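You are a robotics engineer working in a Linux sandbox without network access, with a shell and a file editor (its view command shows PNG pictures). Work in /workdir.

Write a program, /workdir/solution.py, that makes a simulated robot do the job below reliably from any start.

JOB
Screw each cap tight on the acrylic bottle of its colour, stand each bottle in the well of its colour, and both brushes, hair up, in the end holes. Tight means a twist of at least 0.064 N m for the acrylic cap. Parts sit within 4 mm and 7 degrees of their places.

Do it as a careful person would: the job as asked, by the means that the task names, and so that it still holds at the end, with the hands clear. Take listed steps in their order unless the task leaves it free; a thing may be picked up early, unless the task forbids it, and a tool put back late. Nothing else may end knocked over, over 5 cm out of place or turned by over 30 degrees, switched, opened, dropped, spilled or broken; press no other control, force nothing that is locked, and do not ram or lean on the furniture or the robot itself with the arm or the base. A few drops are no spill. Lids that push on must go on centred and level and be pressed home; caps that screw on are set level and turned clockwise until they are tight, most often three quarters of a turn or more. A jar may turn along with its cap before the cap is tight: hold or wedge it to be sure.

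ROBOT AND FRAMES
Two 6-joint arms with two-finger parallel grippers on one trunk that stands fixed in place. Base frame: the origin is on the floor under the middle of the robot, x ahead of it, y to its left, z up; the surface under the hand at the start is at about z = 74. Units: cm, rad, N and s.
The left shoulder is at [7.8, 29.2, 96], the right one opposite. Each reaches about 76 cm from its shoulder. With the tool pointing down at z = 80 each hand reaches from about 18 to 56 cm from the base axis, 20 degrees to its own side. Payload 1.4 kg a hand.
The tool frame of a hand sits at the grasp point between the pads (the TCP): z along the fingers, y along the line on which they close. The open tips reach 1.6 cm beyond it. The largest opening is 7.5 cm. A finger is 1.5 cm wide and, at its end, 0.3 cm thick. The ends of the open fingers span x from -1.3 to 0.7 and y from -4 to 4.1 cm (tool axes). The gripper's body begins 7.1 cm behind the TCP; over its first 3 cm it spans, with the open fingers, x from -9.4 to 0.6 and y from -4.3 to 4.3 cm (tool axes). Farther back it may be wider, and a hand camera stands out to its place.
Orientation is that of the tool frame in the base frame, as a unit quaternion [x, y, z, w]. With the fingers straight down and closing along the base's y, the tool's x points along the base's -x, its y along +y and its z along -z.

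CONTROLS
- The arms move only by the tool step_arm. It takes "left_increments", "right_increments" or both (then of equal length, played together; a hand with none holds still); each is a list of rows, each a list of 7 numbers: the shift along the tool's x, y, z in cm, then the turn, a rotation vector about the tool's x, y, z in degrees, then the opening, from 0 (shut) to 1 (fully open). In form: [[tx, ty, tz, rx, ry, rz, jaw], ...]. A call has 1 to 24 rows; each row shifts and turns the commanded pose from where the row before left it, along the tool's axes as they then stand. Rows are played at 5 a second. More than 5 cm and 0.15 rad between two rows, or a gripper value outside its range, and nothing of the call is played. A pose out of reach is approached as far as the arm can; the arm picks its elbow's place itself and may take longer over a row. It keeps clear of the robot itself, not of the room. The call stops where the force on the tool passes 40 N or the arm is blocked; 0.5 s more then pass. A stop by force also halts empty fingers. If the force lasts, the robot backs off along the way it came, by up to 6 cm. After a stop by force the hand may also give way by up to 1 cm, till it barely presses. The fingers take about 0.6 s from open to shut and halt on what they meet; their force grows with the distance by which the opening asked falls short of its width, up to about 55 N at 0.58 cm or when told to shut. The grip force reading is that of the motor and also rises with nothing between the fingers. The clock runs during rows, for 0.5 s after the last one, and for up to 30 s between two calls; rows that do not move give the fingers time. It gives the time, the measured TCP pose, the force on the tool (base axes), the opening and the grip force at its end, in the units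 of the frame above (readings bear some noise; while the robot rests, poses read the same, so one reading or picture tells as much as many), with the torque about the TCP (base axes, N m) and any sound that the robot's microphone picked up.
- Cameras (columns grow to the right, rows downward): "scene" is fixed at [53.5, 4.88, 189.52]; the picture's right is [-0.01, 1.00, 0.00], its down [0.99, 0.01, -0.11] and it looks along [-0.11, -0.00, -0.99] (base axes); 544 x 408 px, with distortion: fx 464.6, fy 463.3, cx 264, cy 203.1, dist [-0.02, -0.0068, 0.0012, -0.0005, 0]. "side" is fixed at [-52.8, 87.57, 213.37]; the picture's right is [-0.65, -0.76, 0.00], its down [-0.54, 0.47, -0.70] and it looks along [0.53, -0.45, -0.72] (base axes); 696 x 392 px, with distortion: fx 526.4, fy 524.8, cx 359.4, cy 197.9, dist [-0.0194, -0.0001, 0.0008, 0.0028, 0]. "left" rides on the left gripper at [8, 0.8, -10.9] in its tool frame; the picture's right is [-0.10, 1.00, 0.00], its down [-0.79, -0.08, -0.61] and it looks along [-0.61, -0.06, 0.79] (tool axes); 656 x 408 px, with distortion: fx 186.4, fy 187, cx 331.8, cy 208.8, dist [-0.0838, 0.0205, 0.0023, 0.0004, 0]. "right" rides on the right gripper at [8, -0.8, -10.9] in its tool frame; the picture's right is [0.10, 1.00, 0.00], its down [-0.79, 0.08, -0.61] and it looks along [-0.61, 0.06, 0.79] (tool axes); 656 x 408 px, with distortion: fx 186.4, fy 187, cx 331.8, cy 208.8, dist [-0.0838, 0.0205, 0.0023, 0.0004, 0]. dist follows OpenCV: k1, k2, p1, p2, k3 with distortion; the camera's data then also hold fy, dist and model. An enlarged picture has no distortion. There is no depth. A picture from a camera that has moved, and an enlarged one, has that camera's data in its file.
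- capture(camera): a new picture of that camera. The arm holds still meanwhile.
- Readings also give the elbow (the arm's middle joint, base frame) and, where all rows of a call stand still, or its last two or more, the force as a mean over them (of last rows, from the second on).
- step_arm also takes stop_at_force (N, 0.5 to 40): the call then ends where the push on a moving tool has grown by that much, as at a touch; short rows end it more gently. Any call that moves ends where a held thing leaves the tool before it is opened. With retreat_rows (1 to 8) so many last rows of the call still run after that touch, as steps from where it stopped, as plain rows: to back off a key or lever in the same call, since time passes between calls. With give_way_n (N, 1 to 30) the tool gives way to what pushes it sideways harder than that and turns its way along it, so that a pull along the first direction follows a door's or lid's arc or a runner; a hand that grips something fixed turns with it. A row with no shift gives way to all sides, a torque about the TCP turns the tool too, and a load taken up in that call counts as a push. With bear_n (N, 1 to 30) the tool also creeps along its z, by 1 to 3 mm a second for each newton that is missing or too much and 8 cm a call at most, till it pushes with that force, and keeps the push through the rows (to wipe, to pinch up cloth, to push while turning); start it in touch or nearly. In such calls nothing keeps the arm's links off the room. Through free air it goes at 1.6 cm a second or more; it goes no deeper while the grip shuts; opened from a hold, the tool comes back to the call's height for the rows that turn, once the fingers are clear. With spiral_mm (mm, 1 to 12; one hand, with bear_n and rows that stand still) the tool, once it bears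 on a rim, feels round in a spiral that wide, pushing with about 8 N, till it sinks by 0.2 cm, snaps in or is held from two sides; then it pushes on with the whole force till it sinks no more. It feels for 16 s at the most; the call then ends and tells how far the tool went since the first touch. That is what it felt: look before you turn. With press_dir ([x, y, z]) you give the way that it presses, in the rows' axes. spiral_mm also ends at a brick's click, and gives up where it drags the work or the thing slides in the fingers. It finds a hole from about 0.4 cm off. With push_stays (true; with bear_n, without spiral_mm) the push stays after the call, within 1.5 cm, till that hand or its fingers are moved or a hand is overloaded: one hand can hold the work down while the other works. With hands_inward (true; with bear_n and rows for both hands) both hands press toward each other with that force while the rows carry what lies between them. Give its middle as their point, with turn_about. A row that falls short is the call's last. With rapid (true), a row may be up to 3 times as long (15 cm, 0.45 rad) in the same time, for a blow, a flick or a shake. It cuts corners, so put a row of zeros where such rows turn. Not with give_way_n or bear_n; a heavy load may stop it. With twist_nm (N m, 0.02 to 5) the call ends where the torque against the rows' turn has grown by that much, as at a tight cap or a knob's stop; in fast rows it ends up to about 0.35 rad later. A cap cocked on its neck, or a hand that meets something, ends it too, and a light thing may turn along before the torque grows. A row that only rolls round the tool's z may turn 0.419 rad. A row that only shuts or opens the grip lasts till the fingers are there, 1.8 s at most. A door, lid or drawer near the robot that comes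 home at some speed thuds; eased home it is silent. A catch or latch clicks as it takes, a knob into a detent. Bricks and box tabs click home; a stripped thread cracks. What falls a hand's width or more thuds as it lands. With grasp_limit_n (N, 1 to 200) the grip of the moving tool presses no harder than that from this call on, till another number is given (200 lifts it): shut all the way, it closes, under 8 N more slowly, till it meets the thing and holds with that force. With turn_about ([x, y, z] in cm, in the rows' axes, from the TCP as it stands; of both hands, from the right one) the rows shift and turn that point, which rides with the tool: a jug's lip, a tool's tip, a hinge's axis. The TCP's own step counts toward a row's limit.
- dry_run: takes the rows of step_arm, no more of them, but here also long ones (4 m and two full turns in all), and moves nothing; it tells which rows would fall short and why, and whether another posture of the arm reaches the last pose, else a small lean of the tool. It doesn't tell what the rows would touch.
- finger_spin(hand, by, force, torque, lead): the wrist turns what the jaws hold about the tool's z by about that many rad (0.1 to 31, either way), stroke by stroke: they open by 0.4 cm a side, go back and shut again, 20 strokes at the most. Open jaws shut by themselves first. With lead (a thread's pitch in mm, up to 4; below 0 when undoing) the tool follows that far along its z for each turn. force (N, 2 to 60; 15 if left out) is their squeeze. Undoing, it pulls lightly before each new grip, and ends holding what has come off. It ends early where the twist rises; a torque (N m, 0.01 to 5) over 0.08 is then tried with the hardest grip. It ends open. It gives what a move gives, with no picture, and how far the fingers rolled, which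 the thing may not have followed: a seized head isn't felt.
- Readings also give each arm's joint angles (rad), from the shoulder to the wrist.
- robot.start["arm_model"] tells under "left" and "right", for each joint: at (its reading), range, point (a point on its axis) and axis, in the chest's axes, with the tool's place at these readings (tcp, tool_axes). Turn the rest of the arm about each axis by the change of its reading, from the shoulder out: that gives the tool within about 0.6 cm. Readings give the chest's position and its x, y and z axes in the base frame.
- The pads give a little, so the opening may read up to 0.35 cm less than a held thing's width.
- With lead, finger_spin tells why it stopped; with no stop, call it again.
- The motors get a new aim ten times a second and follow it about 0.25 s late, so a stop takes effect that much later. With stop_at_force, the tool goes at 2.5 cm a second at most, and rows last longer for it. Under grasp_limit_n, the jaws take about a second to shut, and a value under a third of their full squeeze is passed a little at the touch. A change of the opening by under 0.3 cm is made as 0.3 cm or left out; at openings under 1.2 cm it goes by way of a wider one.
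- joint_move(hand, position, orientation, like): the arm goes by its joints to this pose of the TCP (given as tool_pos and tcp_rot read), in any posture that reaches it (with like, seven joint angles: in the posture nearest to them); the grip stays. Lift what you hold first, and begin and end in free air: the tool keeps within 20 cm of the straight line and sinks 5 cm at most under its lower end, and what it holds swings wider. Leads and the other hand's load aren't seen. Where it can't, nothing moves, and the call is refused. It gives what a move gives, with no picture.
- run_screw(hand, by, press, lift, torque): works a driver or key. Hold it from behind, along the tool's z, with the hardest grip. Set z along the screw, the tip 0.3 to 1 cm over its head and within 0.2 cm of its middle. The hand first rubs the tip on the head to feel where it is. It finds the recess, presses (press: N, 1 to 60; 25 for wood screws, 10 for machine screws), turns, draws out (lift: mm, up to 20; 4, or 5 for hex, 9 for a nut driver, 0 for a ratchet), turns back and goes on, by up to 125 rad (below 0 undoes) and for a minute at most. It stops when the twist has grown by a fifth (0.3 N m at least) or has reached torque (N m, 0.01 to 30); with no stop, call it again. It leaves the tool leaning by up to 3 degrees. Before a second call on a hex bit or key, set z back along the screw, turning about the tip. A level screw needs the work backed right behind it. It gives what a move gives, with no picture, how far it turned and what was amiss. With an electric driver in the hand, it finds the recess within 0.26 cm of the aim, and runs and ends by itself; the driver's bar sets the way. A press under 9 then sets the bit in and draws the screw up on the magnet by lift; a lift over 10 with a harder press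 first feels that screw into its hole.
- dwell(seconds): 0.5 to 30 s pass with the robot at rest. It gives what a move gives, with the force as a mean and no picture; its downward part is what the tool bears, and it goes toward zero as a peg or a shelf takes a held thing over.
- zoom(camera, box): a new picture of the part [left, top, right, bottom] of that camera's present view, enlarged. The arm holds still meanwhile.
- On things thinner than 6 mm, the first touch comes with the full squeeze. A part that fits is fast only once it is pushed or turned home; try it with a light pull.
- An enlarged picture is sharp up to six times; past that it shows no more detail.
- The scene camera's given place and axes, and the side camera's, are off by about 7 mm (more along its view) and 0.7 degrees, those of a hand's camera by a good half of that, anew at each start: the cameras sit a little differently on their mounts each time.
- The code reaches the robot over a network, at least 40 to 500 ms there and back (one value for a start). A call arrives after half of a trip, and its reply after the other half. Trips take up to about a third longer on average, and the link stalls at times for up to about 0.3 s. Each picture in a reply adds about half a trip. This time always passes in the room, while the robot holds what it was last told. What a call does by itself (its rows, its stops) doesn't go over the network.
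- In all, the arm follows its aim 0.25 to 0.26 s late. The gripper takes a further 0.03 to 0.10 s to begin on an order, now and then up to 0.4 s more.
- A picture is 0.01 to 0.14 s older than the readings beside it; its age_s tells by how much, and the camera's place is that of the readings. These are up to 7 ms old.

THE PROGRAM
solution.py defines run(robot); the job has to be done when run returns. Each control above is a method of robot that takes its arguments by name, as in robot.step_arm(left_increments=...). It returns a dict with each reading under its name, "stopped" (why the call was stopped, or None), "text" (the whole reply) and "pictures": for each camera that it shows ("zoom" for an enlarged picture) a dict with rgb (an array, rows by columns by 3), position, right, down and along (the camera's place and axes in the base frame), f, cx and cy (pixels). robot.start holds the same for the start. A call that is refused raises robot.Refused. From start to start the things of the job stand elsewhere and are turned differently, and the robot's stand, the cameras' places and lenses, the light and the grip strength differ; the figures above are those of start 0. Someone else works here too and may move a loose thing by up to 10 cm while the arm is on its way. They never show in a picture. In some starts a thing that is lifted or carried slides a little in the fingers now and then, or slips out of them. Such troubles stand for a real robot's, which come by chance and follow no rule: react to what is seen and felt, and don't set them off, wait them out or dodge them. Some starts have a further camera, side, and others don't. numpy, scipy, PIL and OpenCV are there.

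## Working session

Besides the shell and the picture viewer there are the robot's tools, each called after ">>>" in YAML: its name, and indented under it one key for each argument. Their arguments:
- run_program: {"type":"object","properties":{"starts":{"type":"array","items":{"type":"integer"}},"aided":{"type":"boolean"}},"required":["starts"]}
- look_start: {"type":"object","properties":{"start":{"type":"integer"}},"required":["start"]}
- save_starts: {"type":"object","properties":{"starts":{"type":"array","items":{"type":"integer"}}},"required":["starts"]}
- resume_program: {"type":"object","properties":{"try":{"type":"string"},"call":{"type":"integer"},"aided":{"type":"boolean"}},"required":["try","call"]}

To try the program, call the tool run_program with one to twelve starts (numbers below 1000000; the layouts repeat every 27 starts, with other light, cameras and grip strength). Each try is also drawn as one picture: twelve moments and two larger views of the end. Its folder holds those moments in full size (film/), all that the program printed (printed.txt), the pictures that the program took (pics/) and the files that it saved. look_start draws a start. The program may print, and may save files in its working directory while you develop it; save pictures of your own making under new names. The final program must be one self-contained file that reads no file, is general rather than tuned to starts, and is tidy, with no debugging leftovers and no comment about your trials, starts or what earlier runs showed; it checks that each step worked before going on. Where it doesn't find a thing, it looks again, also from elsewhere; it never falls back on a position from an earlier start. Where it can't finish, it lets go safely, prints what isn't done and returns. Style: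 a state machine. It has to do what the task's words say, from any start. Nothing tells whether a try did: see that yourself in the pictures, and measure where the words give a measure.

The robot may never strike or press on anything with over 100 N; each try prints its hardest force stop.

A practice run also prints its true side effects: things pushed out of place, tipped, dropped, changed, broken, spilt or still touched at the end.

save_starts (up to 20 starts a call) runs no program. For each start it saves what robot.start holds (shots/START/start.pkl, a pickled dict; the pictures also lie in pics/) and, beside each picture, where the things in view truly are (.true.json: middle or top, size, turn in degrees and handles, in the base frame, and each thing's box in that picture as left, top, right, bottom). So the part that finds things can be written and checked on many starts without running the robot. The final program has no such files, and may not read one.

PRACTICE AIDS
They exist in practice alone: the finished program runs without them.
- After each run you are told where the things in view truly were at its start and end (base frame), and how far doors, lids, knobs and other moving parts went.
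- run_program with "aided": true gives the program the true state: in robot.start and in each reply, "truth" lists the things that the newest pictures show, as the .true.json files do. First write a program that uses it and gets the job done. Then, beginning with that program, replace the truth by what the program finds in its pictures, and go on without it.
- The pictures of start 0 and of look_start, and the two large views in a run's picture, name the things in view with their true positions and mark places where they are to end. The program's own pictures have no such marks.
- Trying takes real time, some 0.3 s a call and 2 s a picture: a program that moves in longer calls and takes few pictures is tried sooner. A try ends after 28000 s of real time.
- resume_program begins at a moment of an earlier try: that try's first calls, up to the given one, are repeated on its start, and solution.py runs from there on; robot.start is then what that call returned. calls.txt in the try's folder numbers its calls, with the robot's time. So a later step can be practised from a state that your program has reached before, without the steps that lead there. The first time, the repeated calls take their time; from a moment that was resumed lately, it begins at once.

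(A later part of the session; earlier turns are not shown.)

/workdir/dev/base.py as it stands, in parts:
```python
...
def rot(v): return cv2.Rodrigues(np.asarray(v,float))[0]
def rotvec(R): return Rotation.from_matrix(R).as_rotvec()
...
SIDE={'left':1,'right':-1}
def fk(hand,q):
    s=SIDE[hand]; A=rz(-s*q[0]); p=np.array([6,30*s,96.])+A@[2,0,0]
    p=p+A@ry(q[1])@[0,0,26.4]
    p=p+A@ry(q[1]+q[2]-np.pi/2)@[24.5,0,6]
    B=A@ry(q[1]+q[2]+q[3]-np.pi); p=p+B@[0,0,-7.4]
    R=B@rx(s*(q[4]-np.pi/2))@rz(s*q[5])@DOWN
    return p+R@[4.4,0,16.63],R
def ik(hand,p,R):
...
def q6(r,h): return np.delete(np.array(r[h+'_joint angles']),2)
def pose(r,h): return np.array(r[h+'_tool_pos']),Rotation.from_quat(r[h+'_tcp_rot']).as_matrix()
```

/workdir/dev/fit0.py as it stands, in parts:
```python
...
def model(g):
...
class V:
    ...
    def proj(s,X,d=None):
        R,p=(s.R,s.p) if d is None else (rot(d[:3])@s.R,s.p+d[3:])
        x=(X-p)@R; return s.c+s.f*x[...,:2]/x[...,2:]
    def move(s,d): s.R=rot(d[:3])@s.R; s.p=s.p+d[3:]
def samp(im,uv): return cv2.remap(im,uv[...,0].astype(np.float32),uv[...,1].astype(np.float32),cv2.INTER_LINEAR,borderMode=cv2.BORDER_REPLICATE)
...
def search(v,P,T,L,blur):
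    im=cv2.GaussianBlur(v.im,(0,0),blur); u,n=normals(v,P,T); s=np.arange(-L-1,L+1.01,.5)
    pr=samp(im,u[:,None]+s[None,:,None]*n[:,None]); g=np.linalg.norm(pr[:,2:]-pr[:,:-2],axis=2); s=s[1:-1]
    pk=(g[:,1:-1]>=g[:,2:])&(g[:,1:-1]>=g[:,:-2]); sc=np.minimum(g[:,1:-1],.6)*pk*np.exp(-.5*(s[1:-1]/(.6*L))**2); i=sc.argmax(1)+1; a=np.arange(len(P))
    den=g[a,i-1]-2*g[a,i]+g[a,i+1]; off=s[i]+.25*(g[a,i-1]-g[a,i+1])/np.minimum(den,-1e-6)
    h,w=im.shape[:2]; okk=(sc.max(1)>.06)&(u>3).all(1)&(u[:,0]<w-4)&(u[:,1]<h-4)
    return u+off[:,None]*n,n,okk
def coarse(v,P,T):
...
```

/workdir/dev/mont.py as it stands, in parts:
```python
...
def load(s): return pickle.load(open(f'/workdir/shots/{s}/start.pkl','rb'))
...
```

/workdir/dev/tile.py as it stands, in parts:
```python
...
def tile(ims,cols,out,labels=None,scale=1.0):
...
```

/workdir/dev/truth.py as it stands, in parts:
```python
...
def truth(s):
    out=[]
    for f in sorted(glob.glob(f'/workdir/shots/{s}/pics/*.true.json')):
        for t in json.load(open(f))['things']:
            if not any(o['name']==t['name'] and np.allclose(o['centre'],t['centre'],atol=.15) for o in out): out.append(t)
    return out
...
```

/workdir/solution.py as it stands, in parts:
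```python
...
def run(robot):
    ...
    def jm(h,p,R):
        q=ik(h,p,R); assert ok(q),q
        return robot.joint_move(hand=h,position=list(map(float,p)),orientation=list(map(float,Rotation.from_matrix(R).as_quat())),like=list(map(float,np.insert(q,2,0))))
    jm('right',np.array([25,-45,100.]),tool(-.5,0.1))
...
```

View /workdir/view/a.png

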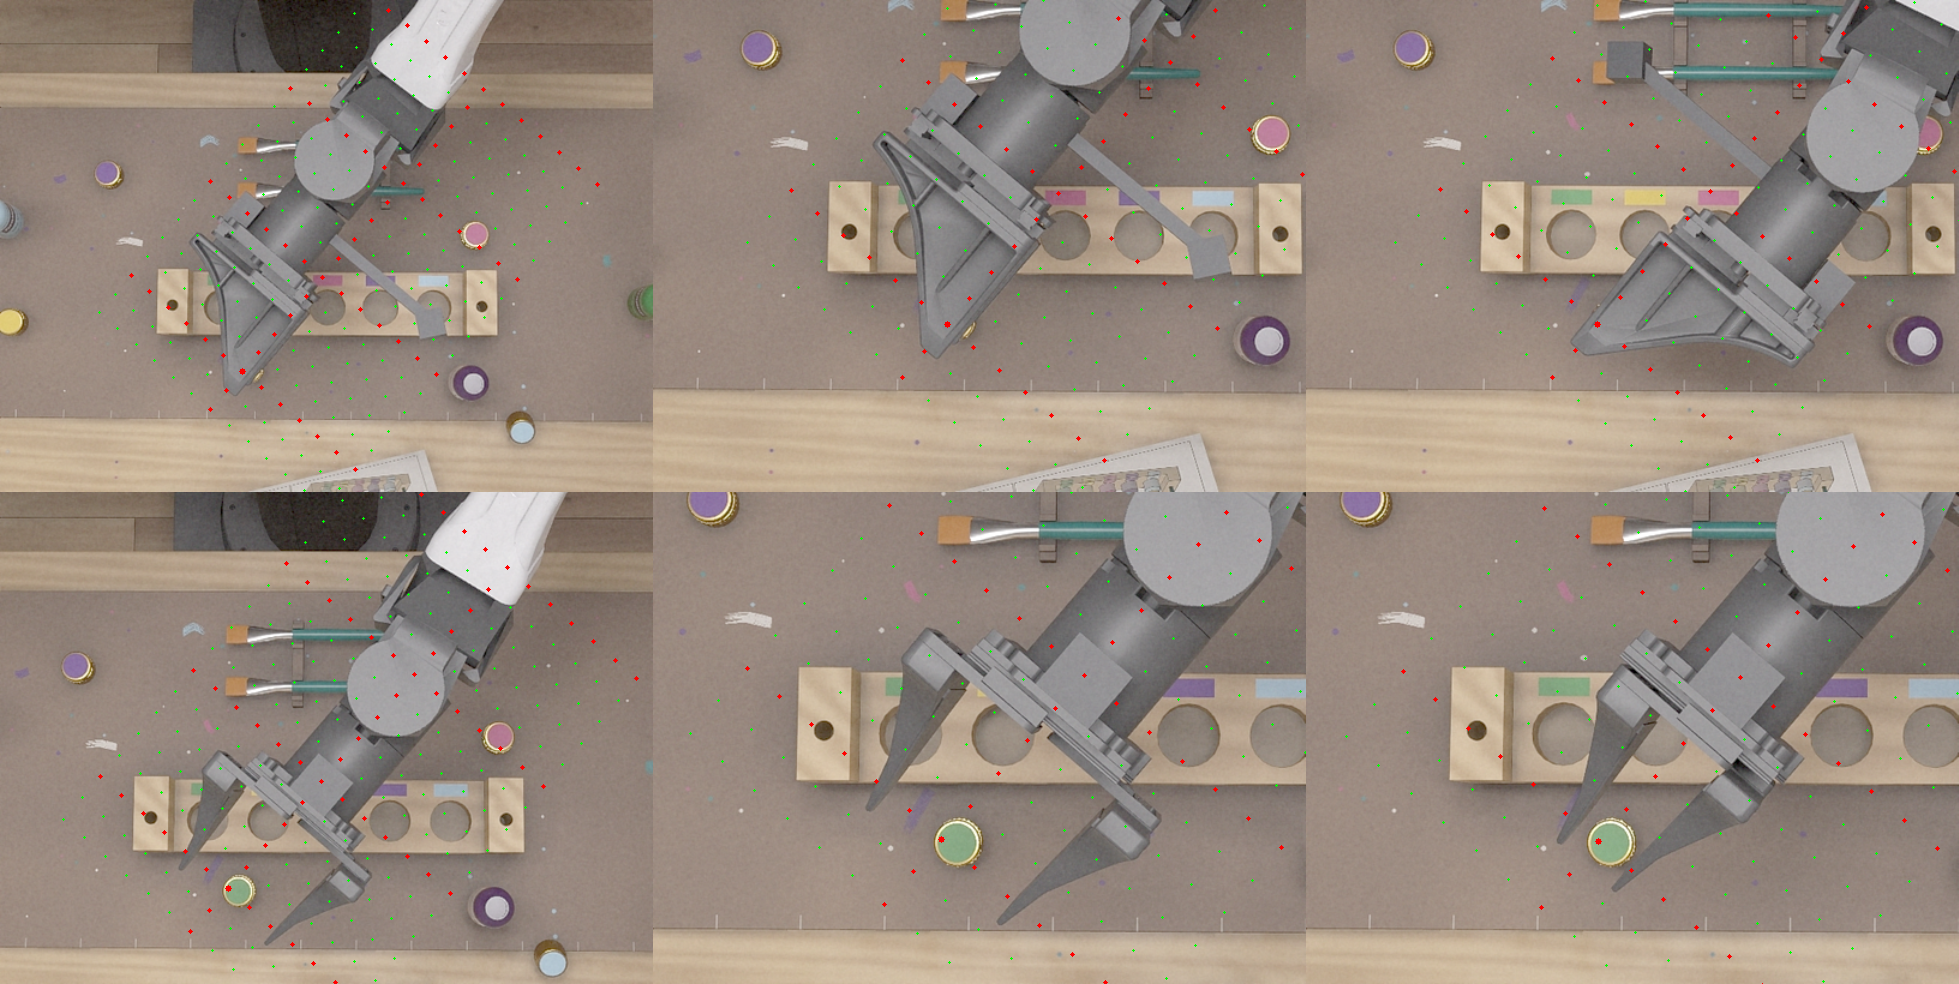

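```bash
cd /workdir/dev; cat > grid.py <<'E'
from fit0 import *; from tile import tile
out,g=pickle.load(open('cal0.pkl','rb'))
T,l0=pickle.load(open('/workdir/runs/005_start0/log.pkl','rb')); O=np.array(T['centre'])-[0,0,3.3]
v=V(l0[1]['pic']); v.p-=O; M=model(g); vis=M[2][:,2]>0; P,Tn=M[0][vis],M[1][vis]
R0,p0=v.R.copy(),v.p.copy(); coarse(v,P,Tn); uv=v.proj(P); v.R,v.p=R0,p0
r=least_squares(lambda d:np.r_[(v.proj(P,d)-uv).ravel()*.3,d[:3]/.007,d[3:]/.5],np.zeros(6)); v.move(r.x)
for L in (4,3):
    u,n,o=search(v,P,Tn,L,1); r=least_squares(lambda d:np.r_[((v.proj(P[o],d)-u[o])*n[o]).sum(1),d[:3]/.007,d[3:]/.5],np.zeros(6),loss='cauchy'); v.move(r.x)
Rs,ps=v.R,v.p+O; print(ps-p0-O,np.degrees(rotvec(Rs@R0.T)))
log=pickle.load(open('../runs/006_start0/log.pkl','rb'))
off=np.radians([-0.45,0.17,1.35,2.68,-0.5,1.28])
ims=[]
for k,ax,dep in ((1,0,0),(5,1,-4),(0,0,0)):
    z,r=log[k]; v=V(z); v.R,v.p=Rs,ps; p,R=fk('left',q6(r,'left')+off); B=rot(np.radians([.25,-.41,0])); b0=np.array([6,30,92]); p=B@(p-b0)+b0+[1.17,0,-.1]; R=B@R
    S=30 if k else 18; W=11 if k else 14; Z0=-17 if k else -30
    if ax==1: W=8
    a,c=np.meshgrid(np.arange(-W*S,W*S)/S,np.arange(Z0*S,3*S)/S); X=np.zeros(a.shape+(3,)); X[...,ax]=a; X[...,2]=c; X[...,1-ax]=dep*np.clip(-c/8,0,1) if ax else 0
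    im=samp(np.clip(255*(v.rgb[:,:,::-1]/255.)**.55,0,255).astype(np.uint8),v.proj(p+X@R.T))
    for i in range(-W,W):
        for j in range(Z0,3): cv2.circle(im,((i+W)*S,(j-Z0)*S),2 if i%5==0 and j%5==0 else 1,(0,0,255) if i%5==0 or j%5==0 else (0,255,0),-1)
    cv2.circle(im,(W*S,-Z0*S),6,(255,0,0),1); ims.append(im)
tile(ims,3,'../view/a.png')
E
python3 grid.py
```

```text
[-0.376  0.119 -1.396] [-0.695 -0.508 -0.382]
```

View /workdir/view/a.png

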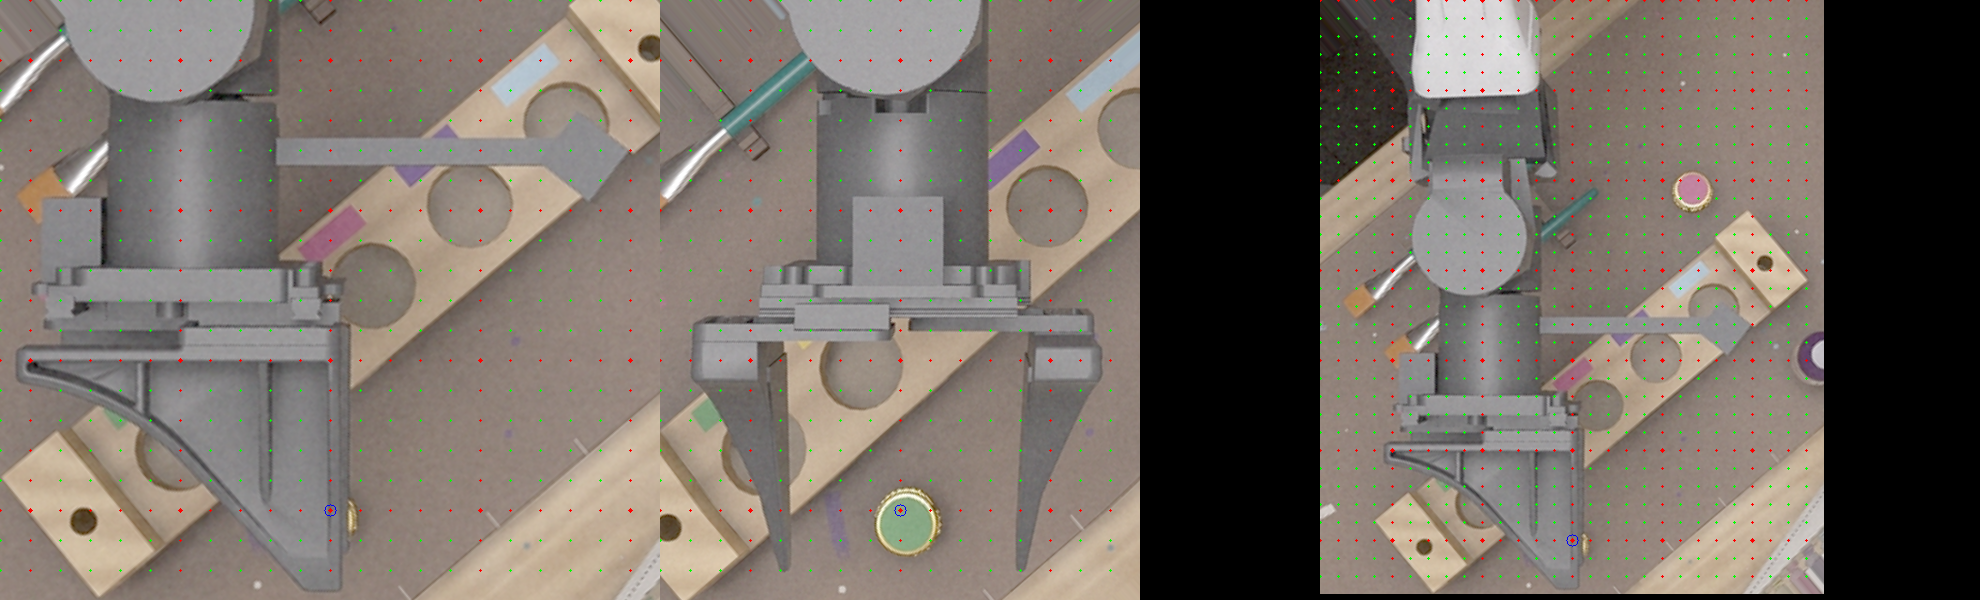

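```bash
cd /workdir/dev
python3 - <<'E'
from fit0 import *; from tile import tile
log=pickle.load(open('../runs/006_start0/log.pkl','rb'))
tile([np.clip(255*(log[k][0]['rgb'][:,:,::-1]/255.)**.55,0,255).astype(np.uint8) for k in (12,14,16)],3,'../view/a.png')
out,g=pickle.load(open('cal0.pkl','rb'))
for s in out:
  for h in SIDE:
    vs=[v for v in out[s] if v['l']['cam']==h]
    Q=np.array([ik(h,*pose(v['l']['r'],h)) for v in vs]); C=np.array([ik(h,*v['l']['cmd']) for v in vs])
    sg=np.sign(np.diff(C,axis=0)); e=(C-Q)[1:]
    print(s,h,'band',(e*sg).mean(0)*1e3,'sd',(e-sg*(e*sg).mean(0)).std(0)*1e3,'bias',(e-sg*(e*sg).mean(0)).mean(0)*1e3)
print(np.c_[e*1e3,np.diff(C,axis=0)][:14])
E
```

```text
0 left band [0.18  4.056 1.636 7.921 9.549 9.597] sd [1.02  2.331 4.767 4.486 2.901 2.064] bias [ 0.324  0.376 -1.776  0.172  0.291 -0.159]
0 right band [0.133 3.57  1.293 7.053 7.554 9.812] sd [1.182 3.196 5.919 6.367 2.596 2.4  ] bias [-0.063 -0.778 -0.455 -0.998  1.004  0.598]
1 left band [-0.458  4.608  3.432  9.907  7.684  8.342] sd [0.881 2.883 4.938 4.508 2.624 2.768] bias [ 0.404 -0.054 -0.516 -1.432  0.953 -0.128]
1 right band [0.081 4.81  2.165 8.076 8.455 7.101] sd [0.964 2.679 5.115 4.197 2.65  2.035] bias [-0.038  0.396 -1.522 -0.387  0.412 -0.305]
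7 left band [-0.247  3.491  1.258  7.382  8.76   8.577] sd [0.869 2.503 4.589 3.582 2.89  1.943] bias [-0.233 -0.817  0.927 -1.584  0.163  0.566]
7 right band [-0.213  3.566  1.373  8.649  8.627  9.141] sd [0.962 2.929 5.097 5.072 2.309 4.756] bias [-0.115 -0.884  0.177 -2.564  0.441  0.241]
[[ -2.866   3.261  -2.129  -9.528   3.63   -8.806   0.253   0.152  -0.006  -0.212   0.159  -1.792]
 [  0.061  -4.87    5.851 -17.866   8.064  10.968   0.12   -0.872   1.246  -0.879   0.38    0.891]
 [ -2.01    2.989  -0.34    7.334   6.11   12.655  -0.049   0.94   -1.425   1.083   0.037   0.596]
 [  1.753  -7.872   5.158 -14.52   -6.05   -7.277  -0.263  -0.357   0.685  -0.59   -0.737  -1.608]
 [ -0.517   7.231  -6.503  11.171  10.189  10.548   0.26    0.101  -0.151   0.36    0.895   2.36 ]
 [ -1.093  -5.471   4.421 -16.893 -11.705  -8.632  -0.316  -0.17    0.111  -0.29   -1.061  -2.137]
 [  0.291   2.412  -1.442   7.688  10.085  12.318   0.366   0.246  -0.306   0.356   1.      1.894]
 [ -0.348   2.046   3.179   4.037  -5.915 -12.586  -0.06    0.242  -0.447   0.111  -0.281  -0.884]
 [ -0.282  -5.682  -2.357   7.481  -7.965  -9.475  -0.117  -0.024  -0.071   0.206  -0.022   0.001]
 [  0.364  -4.925  -0.31   -8.765   7.135   7.323   0.14   -0.448   0.881  -0.729   0.154   0.276]
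 [  0.534   9.229 -10.854  16.301  -6.175  -6.951  -0.144   0.477  -0.843   0.654  -0.15   -0.261]
 [ -0.359  -2.597  -1.158  -7.945   7.296  10.617   0.163  -0.585   0.767  -0.434   0.098   0.083]
 [  0.174   5.819  -4.991  10.324  12.888  11.668   0.099   0.319  -0.198   0.111   0.367   0.566]
 [  0.538  -4.447   1.035   6.719  -8.157 -11.14   -0.295  -0.011  -0.241   0.125  -0.717  -1.206]]
```

View /workdir/view/a.png

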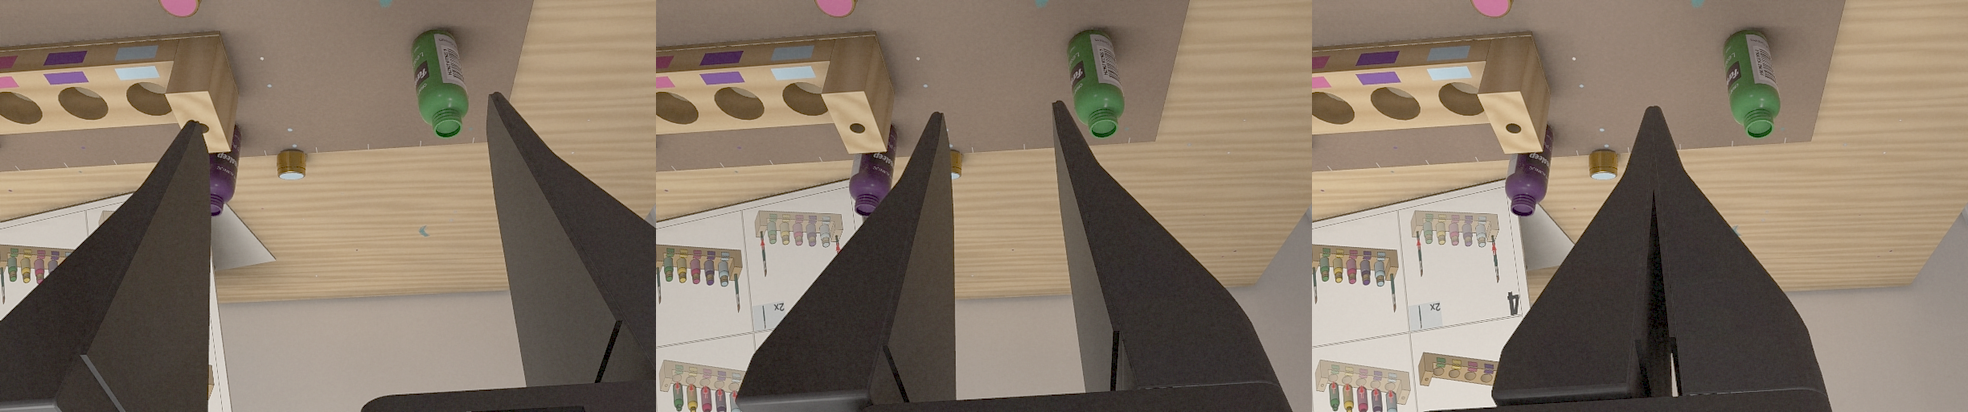

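```bash
mkdir -p /workdir/parts; cd /workdir/parts; cat > 10_geometry.py <<'E'
# ---------------------------------------------------------------- geometry

UP = np.array([0.0, 0.0, 1.0])
TOOL_DOWN = np.diag([-1.0, 1.0, -1.0])


def unit(v):
    v = np.asarray(v, float)
    return v / np.maximum(np.linalg.norm(v, axis=-1, keepdims=True), 1e-9)


def dot(a, b):
    return (a * b).sum(-1)


def norm(v):
    return np.linalg.norm(v, axis=-1)


def apply(rotation, v):
    return (rotation @ np.asarray(v, float)[..., None])[..., 0]


def inverse(rotation):
    return np.swapaxes(rotation, -1, -2)


def about(axis, angle):
    """Rotations by the given angles about axis 0, 1 or 2."""
    c, s = np.cos(angle), np.sin(angle)
    i, j = (axis + 1) % 3, (axis + 2) % 3
    out = np.zeros(np.shape(angle) + (3, 3))
    out[..., axis, axis] = 1
    out[..., i, i] = out[..., j, j] = c
    out[..., i, j], out[..., j, i] = -s, s
    return out


def from_vector(v):
    return Rotation.from_rotvec(v).as_matrix()


def to_vector(rotation):
    return Rotation.from_matrix(rotation).as_rotvec()


def angle_between(a, b):
    return np.arctan2(norm(np.cross(a, b)), dot(a, b))


def turn_onto(a, b):
    """The shortest rotation that takes direction a to direction b."""
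    return from_vector(unit(np.cross(a, b)) * angle_between(a, b)[..., None])


def across(axis):
    """Two unit vectors at right angles to an axis and to each other."""
    first = unit(np.cross(axis, np.where(np.abs(axis[..., 2:]) > 0.9, [1.0, 0, 0], UP)))
    return first, np.cross(axis, first)


def tool_axes(heading, lean):
    """Tool axes with level jaws, leaning from straight down toward a heading."""
    return about(2, heading) @ about(1, -np.asarray(lean, float)) @ TOOL_DOWN


def grid(*ranges):
    """All combinations of the given values, one array for each range."""
    return [a.ravel() for a in np.meshgrid(*ranges, indexing="ij")]


def degrees(first, last, step):
    return np.radians(np.arange(first, last + step / 2, step))


# -------------------------------------------------------------- kinematics

JOINT_LOW = np.array([-2.583, -1.536, 0.40, -1.536, 0.25, -2.059])
JOINT_HIGH = np.array([3.019, 2.059, 3.054, 1.536, 2.89, 2.059])
SHOULDER_OUT, UPPER_ARM, WRIST_LINK = 2.0, 26.4, 7.4
FOREARM = np.array([24.5, 0.0, 6.0])
WRIST_TO_TCP = np.array([4.4, 0.0, 16.63])


def arm_root(side):
    return np.array([6.0, 30.0 * side, 96.0])


def forward(side, q):
    """The ideal arm: TCP, tool axes, and the places of shoulder, elbow and both wrist joints."""
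    q = np.moveaxis(np.asarray(q, float), -1, 0)
    plane = about(2, -side * q[0])
    shoulder = arm_root(side) + apply(plane, [SHOULDER_OUT, 0, 0])
    elbow = shoulder + apply(plane @ about(1, q[1]), [0, 0, UPPER_ARM])
    pitch = elbow + apply(plane @ about(1, q[1] + q[2] - np.pi / 2), FOREARM)
    link = plane @ about(1, q[1] + q[2] + q[3] - np.pi)
    wrist = pitch + apply(link, [0, 0, -WRIST_LINK])
    axes = link @ about(0, side * (q[4] - np.pi / 2)) @ about(2, side * q[5]) @ TOOL_DOWN
    return wrist + apply(axes, WRIST_TO_TCP), axes, (shoulder, elbow, pitch, wrist)


def backward(side, tcp, axes):
    """Joint angles of the ideal arm for a tool pose; NaN where it is too far away."""
    wrist = tcp - apply(axes, WRIST_TO_TCP) - arm_root(side)
    heading = np.arctan2(wrist[..., 1], wrist[..., 0])
    m = about(2, -heading) @ axes @ TOOL_DOWN
    swing = np.arcsin(np.clip(-m[..., 1, 2], -1, 1))
    pitch = np.arctan2(m[..., 0, 2], m[..., 2, 2])
    roll = np.arctan2(m[..., 1, 0], m[..., 1, 1])
    out = np.hypot(wrist[..., 0], wrist[..., 1]) - SHOULDER_OUT + WRIST_LINK * np.sin(pitch)
    high = wrist[..., 2] + WRIST_LINK * np.cos(pitch)
    forearm = norm(FOREARM)
    cosine = (out ** 2 + high ** 2 - UPPER_ARM ** 2 - forearm ** 2) / (2 * UPPER_ARM * forearm)
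    bend = np.arccos(np.where(np.abs(cosine) <= 1, cosine, np.nan))
    shoulder = np.arctan2(out, high) - np.arctan2(forearm * np.sin(bend), UPPER_ARM + forearm * cosine)
    elbow = bend + np.arctan2(FOREARM[2], FOREARM[0])
    return np.stack([-side * heading, shoulder, elbow, pitch + np.pi - shoulder - elbow,
                     side * swing + np.pi / 2, side * roll], -1)


def joint_room(q):
    """How far the nearest joint is from its end; negative where a pose can't be reached."""
    return np.nan_to_num(np.minimum(q - JOINT_LOW, JOINT_HIGH - q).min(-1), nan=-1.0)

E
cat > 20_pictures.py <<'E'
# ---------------------------------------------------------------- pictures


class View:
    """A picture together with the best known pose of its camera."""

    def __init__(self, picture, place=None, axes=None):
        self.rgb = picture["rgb"]
        self.size = np.array(self.rgb.shape[1::-1])
        self.focal = np.array([picture["f"], picture.get("fy", picture["f"])])
        self.centre = np.array([picture["cx"], picture["cy"]])
        self.dist = picture.get("dist")
        self.stated_place = np.array(picture["position"], float)
        self.stated_axes = Rotation.from_matrix(
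            np.stack([picture["right"], picture["down"], picture["along"]], 1)).as_matrix()
        self.place = self.stated_place if place is None else place
        self.axes = self.stated_axes if axes is None else axes
        self.hidden = None

    def project(self, points):
        local = (points - self.place) @ self.axes
        xy = local[..., :2] / np.maximum(local[..., 2:], 0.1)
        if self.dist is not None:
            k1, k2, p1, p2 = self.dist[:4]
            x, y = xy[..., 0], xy[..., 1]
            rr = np.minimum(x * x + y * y, 9.0)
            radial = 1 + k1 * rr + k2 * rr * rr
            xy = np.stack([x * radial + 2 * p1 * x * y + p2 * (rr + 2 * x * x),
                           y * radial + 2 * p2 * x * y + p1 * (rr + 2 * y * y)], -1)
        return self.centre + self.focal * xy

    def on_level(self, pixels, z):
        """Where the rays through pixels of an undistorted picture meet the level z."""
        xy = (np.asarray(pixels, float) - self.centre) / self.focal
        rays = np.concatenate([xy, np.ones_like(xy[..., :1])], -1) @ self.axes.T
        return self.place + rays * (z - self.place[2]) / np.minimum(rays[..., 2:], -1e-3)

    def shows(self, pixels, border=2):
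        inside = np.all((pixels >= border) & (pixels <= self.size - 1 - border), -1)
        return inside if self.hidden is None else inside & (sample(self.hidden, pixels) < 0.5)

    def scale_at(self, point):
        """Pixels to the centimetre at a point."""
        return self.focal[0] / max((point - self.place) @ self.axes[:, 2], 1.0)

    def smooth(self, blur):
        return cv2.GaussianBlur(np.sqrt(self.rgb.astype(np.float32) + 4), (0, 0), blur)


def sample(image, pixels):
    """Interpolated values of an image at an array of pixel positions."""
    flat = np.clip(np.asarray(pixels, np.float32).reshape(-1, 2), -1e4, 1e4)
    padded = np.concatenate([flat, np.zeros((-len(flat) % 256, 2), np.float32)]).reshape(-1, 256, 2)
    values = cv2.remap(image, padded, None, cv2.INTER_LINEAR, borderMode=cv2.BORDER_REPLICATE)
    return values.reshape((-1,) + image.shape[2:])[:len(flat)].reshape(np.shape(pixels)[:-1] + image.shape[2:])


def project_edges(view, points, tangents):
    """Pixels of edge points and the normals of the edges there."""
    pixels = view.project(points)
    along = unit(view.project(points + 0.01 * tangents) - pixels)
    return pixels, np.stack([-along[..., 1], along[..., 0]], -1)


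def nearest_edges(image, pixels, normals, reach):
    """For each pixel, the offset along its normal to a clear nearby edge, and whether there is one."""
    steps = np.arange(-reach - 1.5, reach + 1.51, 0.5)
    profile = sample(image, pixels[:, None] + steps[:, None] * normals[:, None])
    slope = norm(profile[:, 2:] - profile[:, :-2])
    before, middle, after, steps = slope[:, :-2], slope[:, 1:-1], slope[:, 2:], steps[2:-2]
    peaks = (middle >= before) & (middle >= after)
    merit = np.minimum(middle, 0.6) * peaks * np.exp(-0.5 * (steps / (0.6 * reach)) ** 2)
    best = np.arange(len(pixels)), merit.argmax(1)
    curve = np.minimum(before[best] - 2 * middle[best] + after[best], -1e-6)
    return steps[best[1]] + 0.25 * (before[best] - after[best]) / curve, merit[best] > 0.07


def search_outline(view, outline, guess, spread, rng, count=3000):
    """Coarse random search for the parameters at which an outline lies along edges of the picture."""
    image = view.smooth(2.0)
    gx, gy = cv2.Sobel(image, -1, 1, 0) / 8, cv2.Sobel(image, -1, 0, 1) / 8
    xx, xy, yy = dot(gx, gx), dot(gx, gy), dot(gy, gy)
    field = cv2.GaussianBlur(np.stack([xx - yy, 2 * xy], 2) / (xx + yy + 0.004)[..., None], (0, 0), 1.5)

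    def merit(trials):
        points, tangents, usable = outline(trials, view)
        pixels, n = project_edges(view, points, tangents)
        f = sample(field, pixels)
        agreement = f[..., 0] * (n[..., 0] ** 2 - n[..., 1] ** 2) + 2 * f[..., 1] * n[..., 0] * n[..., 1]
        return (agreement * (usable & view.shows(pixels))).mean(-1)

    trials = guess + spread * rng.normal(size=(count, len(guess)))
    for shrink in (0.25, 0.16, 0.1, 0.07, 0.045, 0.0):
        merits = np.concatenate([merit(part) for part in np.array_split(trials, len(trials) // 250 + 1)])
        best = trials[np.argsort(-merits)[:12]]
        trials = np.vstack([best, np.repeat(best, 30, 0) + shrink * spread * rng.normal(size=(360, len(guess)))])
    return best[0]


@dataclass
class Fit:
    values: np.ndarray
    share: float            # of the edge points in view, the part that lies on edges
    count: int              # edge points that lie on edges
    covariance: np.ndarray


def fit_outline(views, outline, guess, spread, reaches=(8, 5, 3, 3), prior=None):
    """Refine the parameters of an outline on the edges in one or more views."""
    values, prior = np.array(guess, float), guess if prior is None else prior
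    nudges = np.vstack([np.zeros(len(values)), 1e-3 * np.eye(len(values))])
    for reach in reaches:
        targets, in_view = [], 0
        for view in views:
            points, tangents, usable = outline(values, view)
            pixels, normals = project_edges(view, points, tangents)
            usable = usable & view.shows(pixels, 4)
            offsets, found = nearest_edges(view.smooth(0.8 + 0.08 * reach), pixels, normals, reach)
            targets.append((view, pixels + offsets[:, None] * normals, normals, usable & found))
            in_view += usable.sum()
        for _ in range(5):
            errors = np.concatenate([dot(view.project(outline(values + nudges, view)[0]) - edges, normals)[:, used]
                                     for view, edges, normals, used in targets], 1)
            slopes, errors = (errors[1:] - errors[0]).T / 1e-3, errors[0]
            weighted = slopes / (1 + (errors / (0.25 * reach)) ** 2)[:, None]
            information = weighted.T @ slopes + np.diag(1 / spread ** 2)
            values = values - np.linalg.solve(information, weighted.T @ errors + (values - prior) / spread ** 2)
    count = int((np.abs(errors) < 1.3).sum())
    return Fit(values, count / max(in_view, 1), count, np.linalg.inv(information))


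def straight_edge(start, end, count):
    start, end = np.array(start, float), np.array(end, float)
    parts = 0.07 + 0.86 * (np.arange(count)[:, None] + 0.5) / count
    return start + parts * (end - start), np.tile(unit(end - start), (count, 1))


def level_circle(centre, radius, count):
    a = np.arange(count) * 2 * np.pi / count
    out = np.stack([np.cos(a), np.sin(a), 0 * a], 1)
    return np.array(centre) + radius * out, np.cross(UP, out)

E
cat > 30_stand.py <<'E'
# ------------------------------------------------------------------- stand

# The stand's own frame: x across it and away from the colour marks, y along it, z up from its foot.
STAND_HALF = np.array([3.2, 16.8])
DECK_HEIGHT, POST_HEIGHT, POST_INSIDE = 3.2, 6.6, 13.8
WELL_RADIUS, HOLE_RADIUS, ROW_X, HOLE_Y = 1.8, 0.54, 0.4, 15.3
WELL_YS = 5.4 * np.arange(-2, 3)
MARK_XS, MARK_ZS, MARK_HALF = (-2.86, -1.78), (1.32, 2.72), 1.495


def stand_edges():
    """Points on the stand's edges, with their tangents and the normals of their faces."""
    edges = []

    def frame(corners, counts, normal):
        for i in range(4):
            edges.append(straight_edge(corners[i], corners[(i + 1) % 4], counts[i % 2]) + (normal,))

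    side, end = STAND_HALF
    for y in WELL_YS:
        low, high = y - MARK_HALF, y + MARK_HALF
        edges.append(level_circle([ROW_X, y, DECK_HEIGHT], WELL_RADIUS, 24) + (UP,))
        frame([[x, b, DECK_HEIGHT] for x, b in zip(np.repeat(MARK_XS, 2), (low, high, high, low))], (4, 3), UP)
        frame([[-side, b, z] for z, b in zip(np.repeat(MARK_ZS, 2), (low, high, high, low))], (4, 3), [-1, 0, 0])
    for s in (-1, 1):
        edges.append(level_circle([ROW_X, s * HOLE_Y, POST_HEIGHT], HOLE_RADIUS, 16) + (UP,))
        frame([[x, s * y, POST_HEIGHT] for x, y in ((-side, POST_INSIDE), (side, POST_INSIDE), (side, end),
                                                    (-side, end))], (10, 6), UP)
        edges.append(straight_edge([s * side, -13, DECK_HEIGHT], [s * side, 13, DECK_HEIGHT], 24) + (UP,))
    return (np.vstack([e[0] for e in edges]), np.vstack([e[1] for e in edges]),
            np.vstack([np.tile(e[2], (len(e[0]), 1)) for e in edges]))


class Stand:
    POINTS, TANGENTS, NORMALS = stand_edges()

    def __init__(self, x, y, yaw):
        self.origin, self.yaw, self.axes = np.array([x, y, BOARD_Z]), yaw, about(2, yaw)

    def at(self, local):
        return self.origin + np.asarray(local, float) @ self.axes.T

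    def local(self, points):
        return (points - self.origin) @ self.axes

    def corners(self, margin):
        x, y = STAND_HALF + margin
        return self.at(np.stack(grid([-x, x], [-y, y], [0, POST_HEIGHT]), 1))

    def outline(self, correction, view):
        """The stand's edges as a view would show them whose camera is turned and shifted by a correction."""
        points = self.at(self.POINTS)
        turn = from_vector(correction[..., :3])
        usable = dot(unit(view.place - points), self.NORMALS @ self.axes.T) > 0.2
        moved = (points - view.place - correction[..., None, 3:]) @ turn + view.place
        return moved, self.TANGENTS @ self.axes.T @ turn, usable

    def locate_camera(self, view, spread, rng=None):
        """Correct a view's camera pose by the stand. With rng, a wide search comes first."""
        spread, guess = np.repeat(spread, 3), np.zeros(6)
        if rng is not None:
            guess = search_outline(view, self.outline, guess, spread, rng)
        fit = fit_outline([view], self.outline, guess, spread, prior=np.zeros(6))
        if fit.share < 0.62 or fit.count < 130:
            return False
        view.axes, view.place = from_vector(fit.values[:3]) @ view.axes, view.place + fit.values[3:]
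        return True


def stand_candidates(view):
    """Likely poses of the stand, from a map of the view at the height of its deck."""
    cell = 0.4
    xs, ys = np.arange(0, 100, cell), np.arange(-75, 75, cell)
    ground = np.stack(np.meshgrid(xs, ys, [BOARD_Z + DECK_HEIGHT], indexing="ij"), -1)[:, :, 0]
    chart = sample(view.smooth(max(0.3, 0.35 * cell * view.scale_at(ground[125, 187]))), view.project(ground))
    chart = np.log(chart[..., 0])
    span = np.arange(-50, 51) * cell
    u, v = np.meshgrid(span, span, indexing="ij")
    found = []
    for yaw in degrees(-88, 90, 2):
        x, y = u * np.cos(yaw) + v * np.sin(yaw), v * np.cos(yaw) - u * np.sin(yaw)
        wood = (np.abs(x) < STAND_HALF[0]) & (np.abs(y) < STAND_HALF[1])
        wells = np.hypot(x[..., None], y[..., None] - WELL_YS).min(-1) < WELL_RADIUS
        around = (np.abs(x) < STAND_HALF[0] + 2) & (np.abs(y) < STAND_HALF[1] + 2) & ~wood
        web = wood & ~wells & (np.abs(x) < 1.5)
        responses = [cv2.filter2D(chart, -1, (bright / bright.sum() - dark / dark.sum()).astype(np.float32))
                     for bright, dark in ((wood & ~wells, around & (x > 0)), (wood & ~wells, around & (x < 0)),
                                          (2 * web, wells))]
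        merit = np.minimum(np.minimum(*responses[:2]), 2 * responses[2]) + responses[2]
        i, j = np.unravel_index(merit.argmax(), merit.shape)
        found.append((merit[i, j], xs[i], ys[j], yaw))
    chosen = []
    for _, x, y, yaw in sorted(found, reverse=True):
        if all(np.hypot(x - a, y - b) > 2.5 or abs(yaw - c) > 0.15 for a, b, c in chosen):
            chosen.append((x, y, yaw))
    return [Stand(x, y, yaw + flip) for x, y, yaw in chosen[:5] for flip in (0, np.pi)]

E
cat > 00_head.py <<'E'
"""Paint stand job."""
from dataclasses import dataclass

import cv2
import numpy as np
from scipy.optimize import least_squares
from scipy.spatial.transform import Rotation

TABLE_Z, BOARD_Z = 74.0, 74.6


class Trouble(Exception):
    """A step did not go as planned."""

E
cd ..; cat > dev/build.sh <<'E'
#!/bin/bash
# build.sh [extra files]: parts + extras -> solution.py ; parts -> dev/lib.py
cd /workdir
python3 - "$@" <<'P'
import sys,glob
src='\n\n\n'.join(open(f).read().strip('\n') for f in sorted(glob.glob('parts/*.py')))+'\n'
open('dev/lib.py','w').write(src)
open('solution.py','w').write(src+''.join('\n\n'+open(f).read() for f in sys.argv[1:]))
P
python3 -m py_compile solution.py
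E
chmod +x dev/build.sh; dev/build.sh; cd dev; cat > t_stand.py <<'E'
from lib import *; from mont import load; from truth import truth; import time
for s in range(40):
  for cam in ('scene',):
    v=View(load(s)['pictures'][cam]); t0=time.time(); c=stand_candidates(v); T=[t for t in truth(s) if t['name']=='paint stand'][0]
    e=[(np.hypot(*(k.origin[:2]-T['centre'][:2])),np.degrees(k.yaw)-T['yaw']-90) for k in c[::2]]
    r=[i for i,a in enumerate(e) if a[0]<3.5 and abs(a[1])<6]
    print(s,r[:1],np.round(e[r[0]] if r else e[0],1),'%.1fs'%(time.time()-t0),end=' | ')
E
python3 t_stand.py
```

```text
0 [1] [1.4 2. ] 0.8s | 1 [0] [1.1 0. ] 0.8s | 2 [0] [0.4 0. ] 0.8s | 3 [0] [ 0.8 -2. ] 0.9s | 4 [0] [ 0.3 -2. ] 0.8s | 5 [0] [0.4 2. ] 0.8s | 6 [0] [1. 0.] 0.8s | 7 [0] [2. 0.] 0.8s | 8 [] [ 69.6 -34. ] 0.8s | 9 [] [42.4 78. ] 0.8s | 10 [0] [ 1.6 -2. ] 0.8s | 11 [0] [0.7 0. ] 0.8s | 12 [0] [0.9 0. ] 0.8s | 13 [0] [ 0.3 -2. ] 0.8s | 14 [0] [1.7 0. ] 0.8s | 15 [0] [1.2 2. ] 0.8s | 16 [0] [1.3 0. ] 0.8s | 17 [] [34.6 58. ] 0.8s | 18 [0] [1. 2.] 0.8s | 19 [0] [2.2 0. ] 0.8s | 20 [0] [1.8 0. ] 0.8s | 21 [] [ 3.7 -2. ] 0.8s | 22 [0] [ 1.7 -2. ] 0.8s | 23 [] [42.7 76. ] 0.8s | 24 [0] [ 2.3 -2. ] 0.8s | 25 [0] [1.1 0. ] 0.8s | 26 [0] [ 1.5 -1. ] 0.8s | 27 [0] [1.3 2. ] 0.8s | 28 [] [49.1 88. ] 0.8s | 29 [0] [0.4 0. ] 0.8s | 30 [0] [1.3 2. ] 0.8s | 31 [] [66.4  6. ] 0.8s | 32 [0] [0.4 2. ] 0.8s | 33 [0] [1. 0.] 0.8s | 34 [0] [1.1 2. ] 0.8s | 35 [0] [0.6 2. ] 0.8s | 36 [] [4.6 0. ] 0.8s | 37 [0] [0.8 0. ] 0.8s | 38 [0] [ 0.2 -2. ] 0.8s | 39 [0] [0.4 0. ] 0.8s | 
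```

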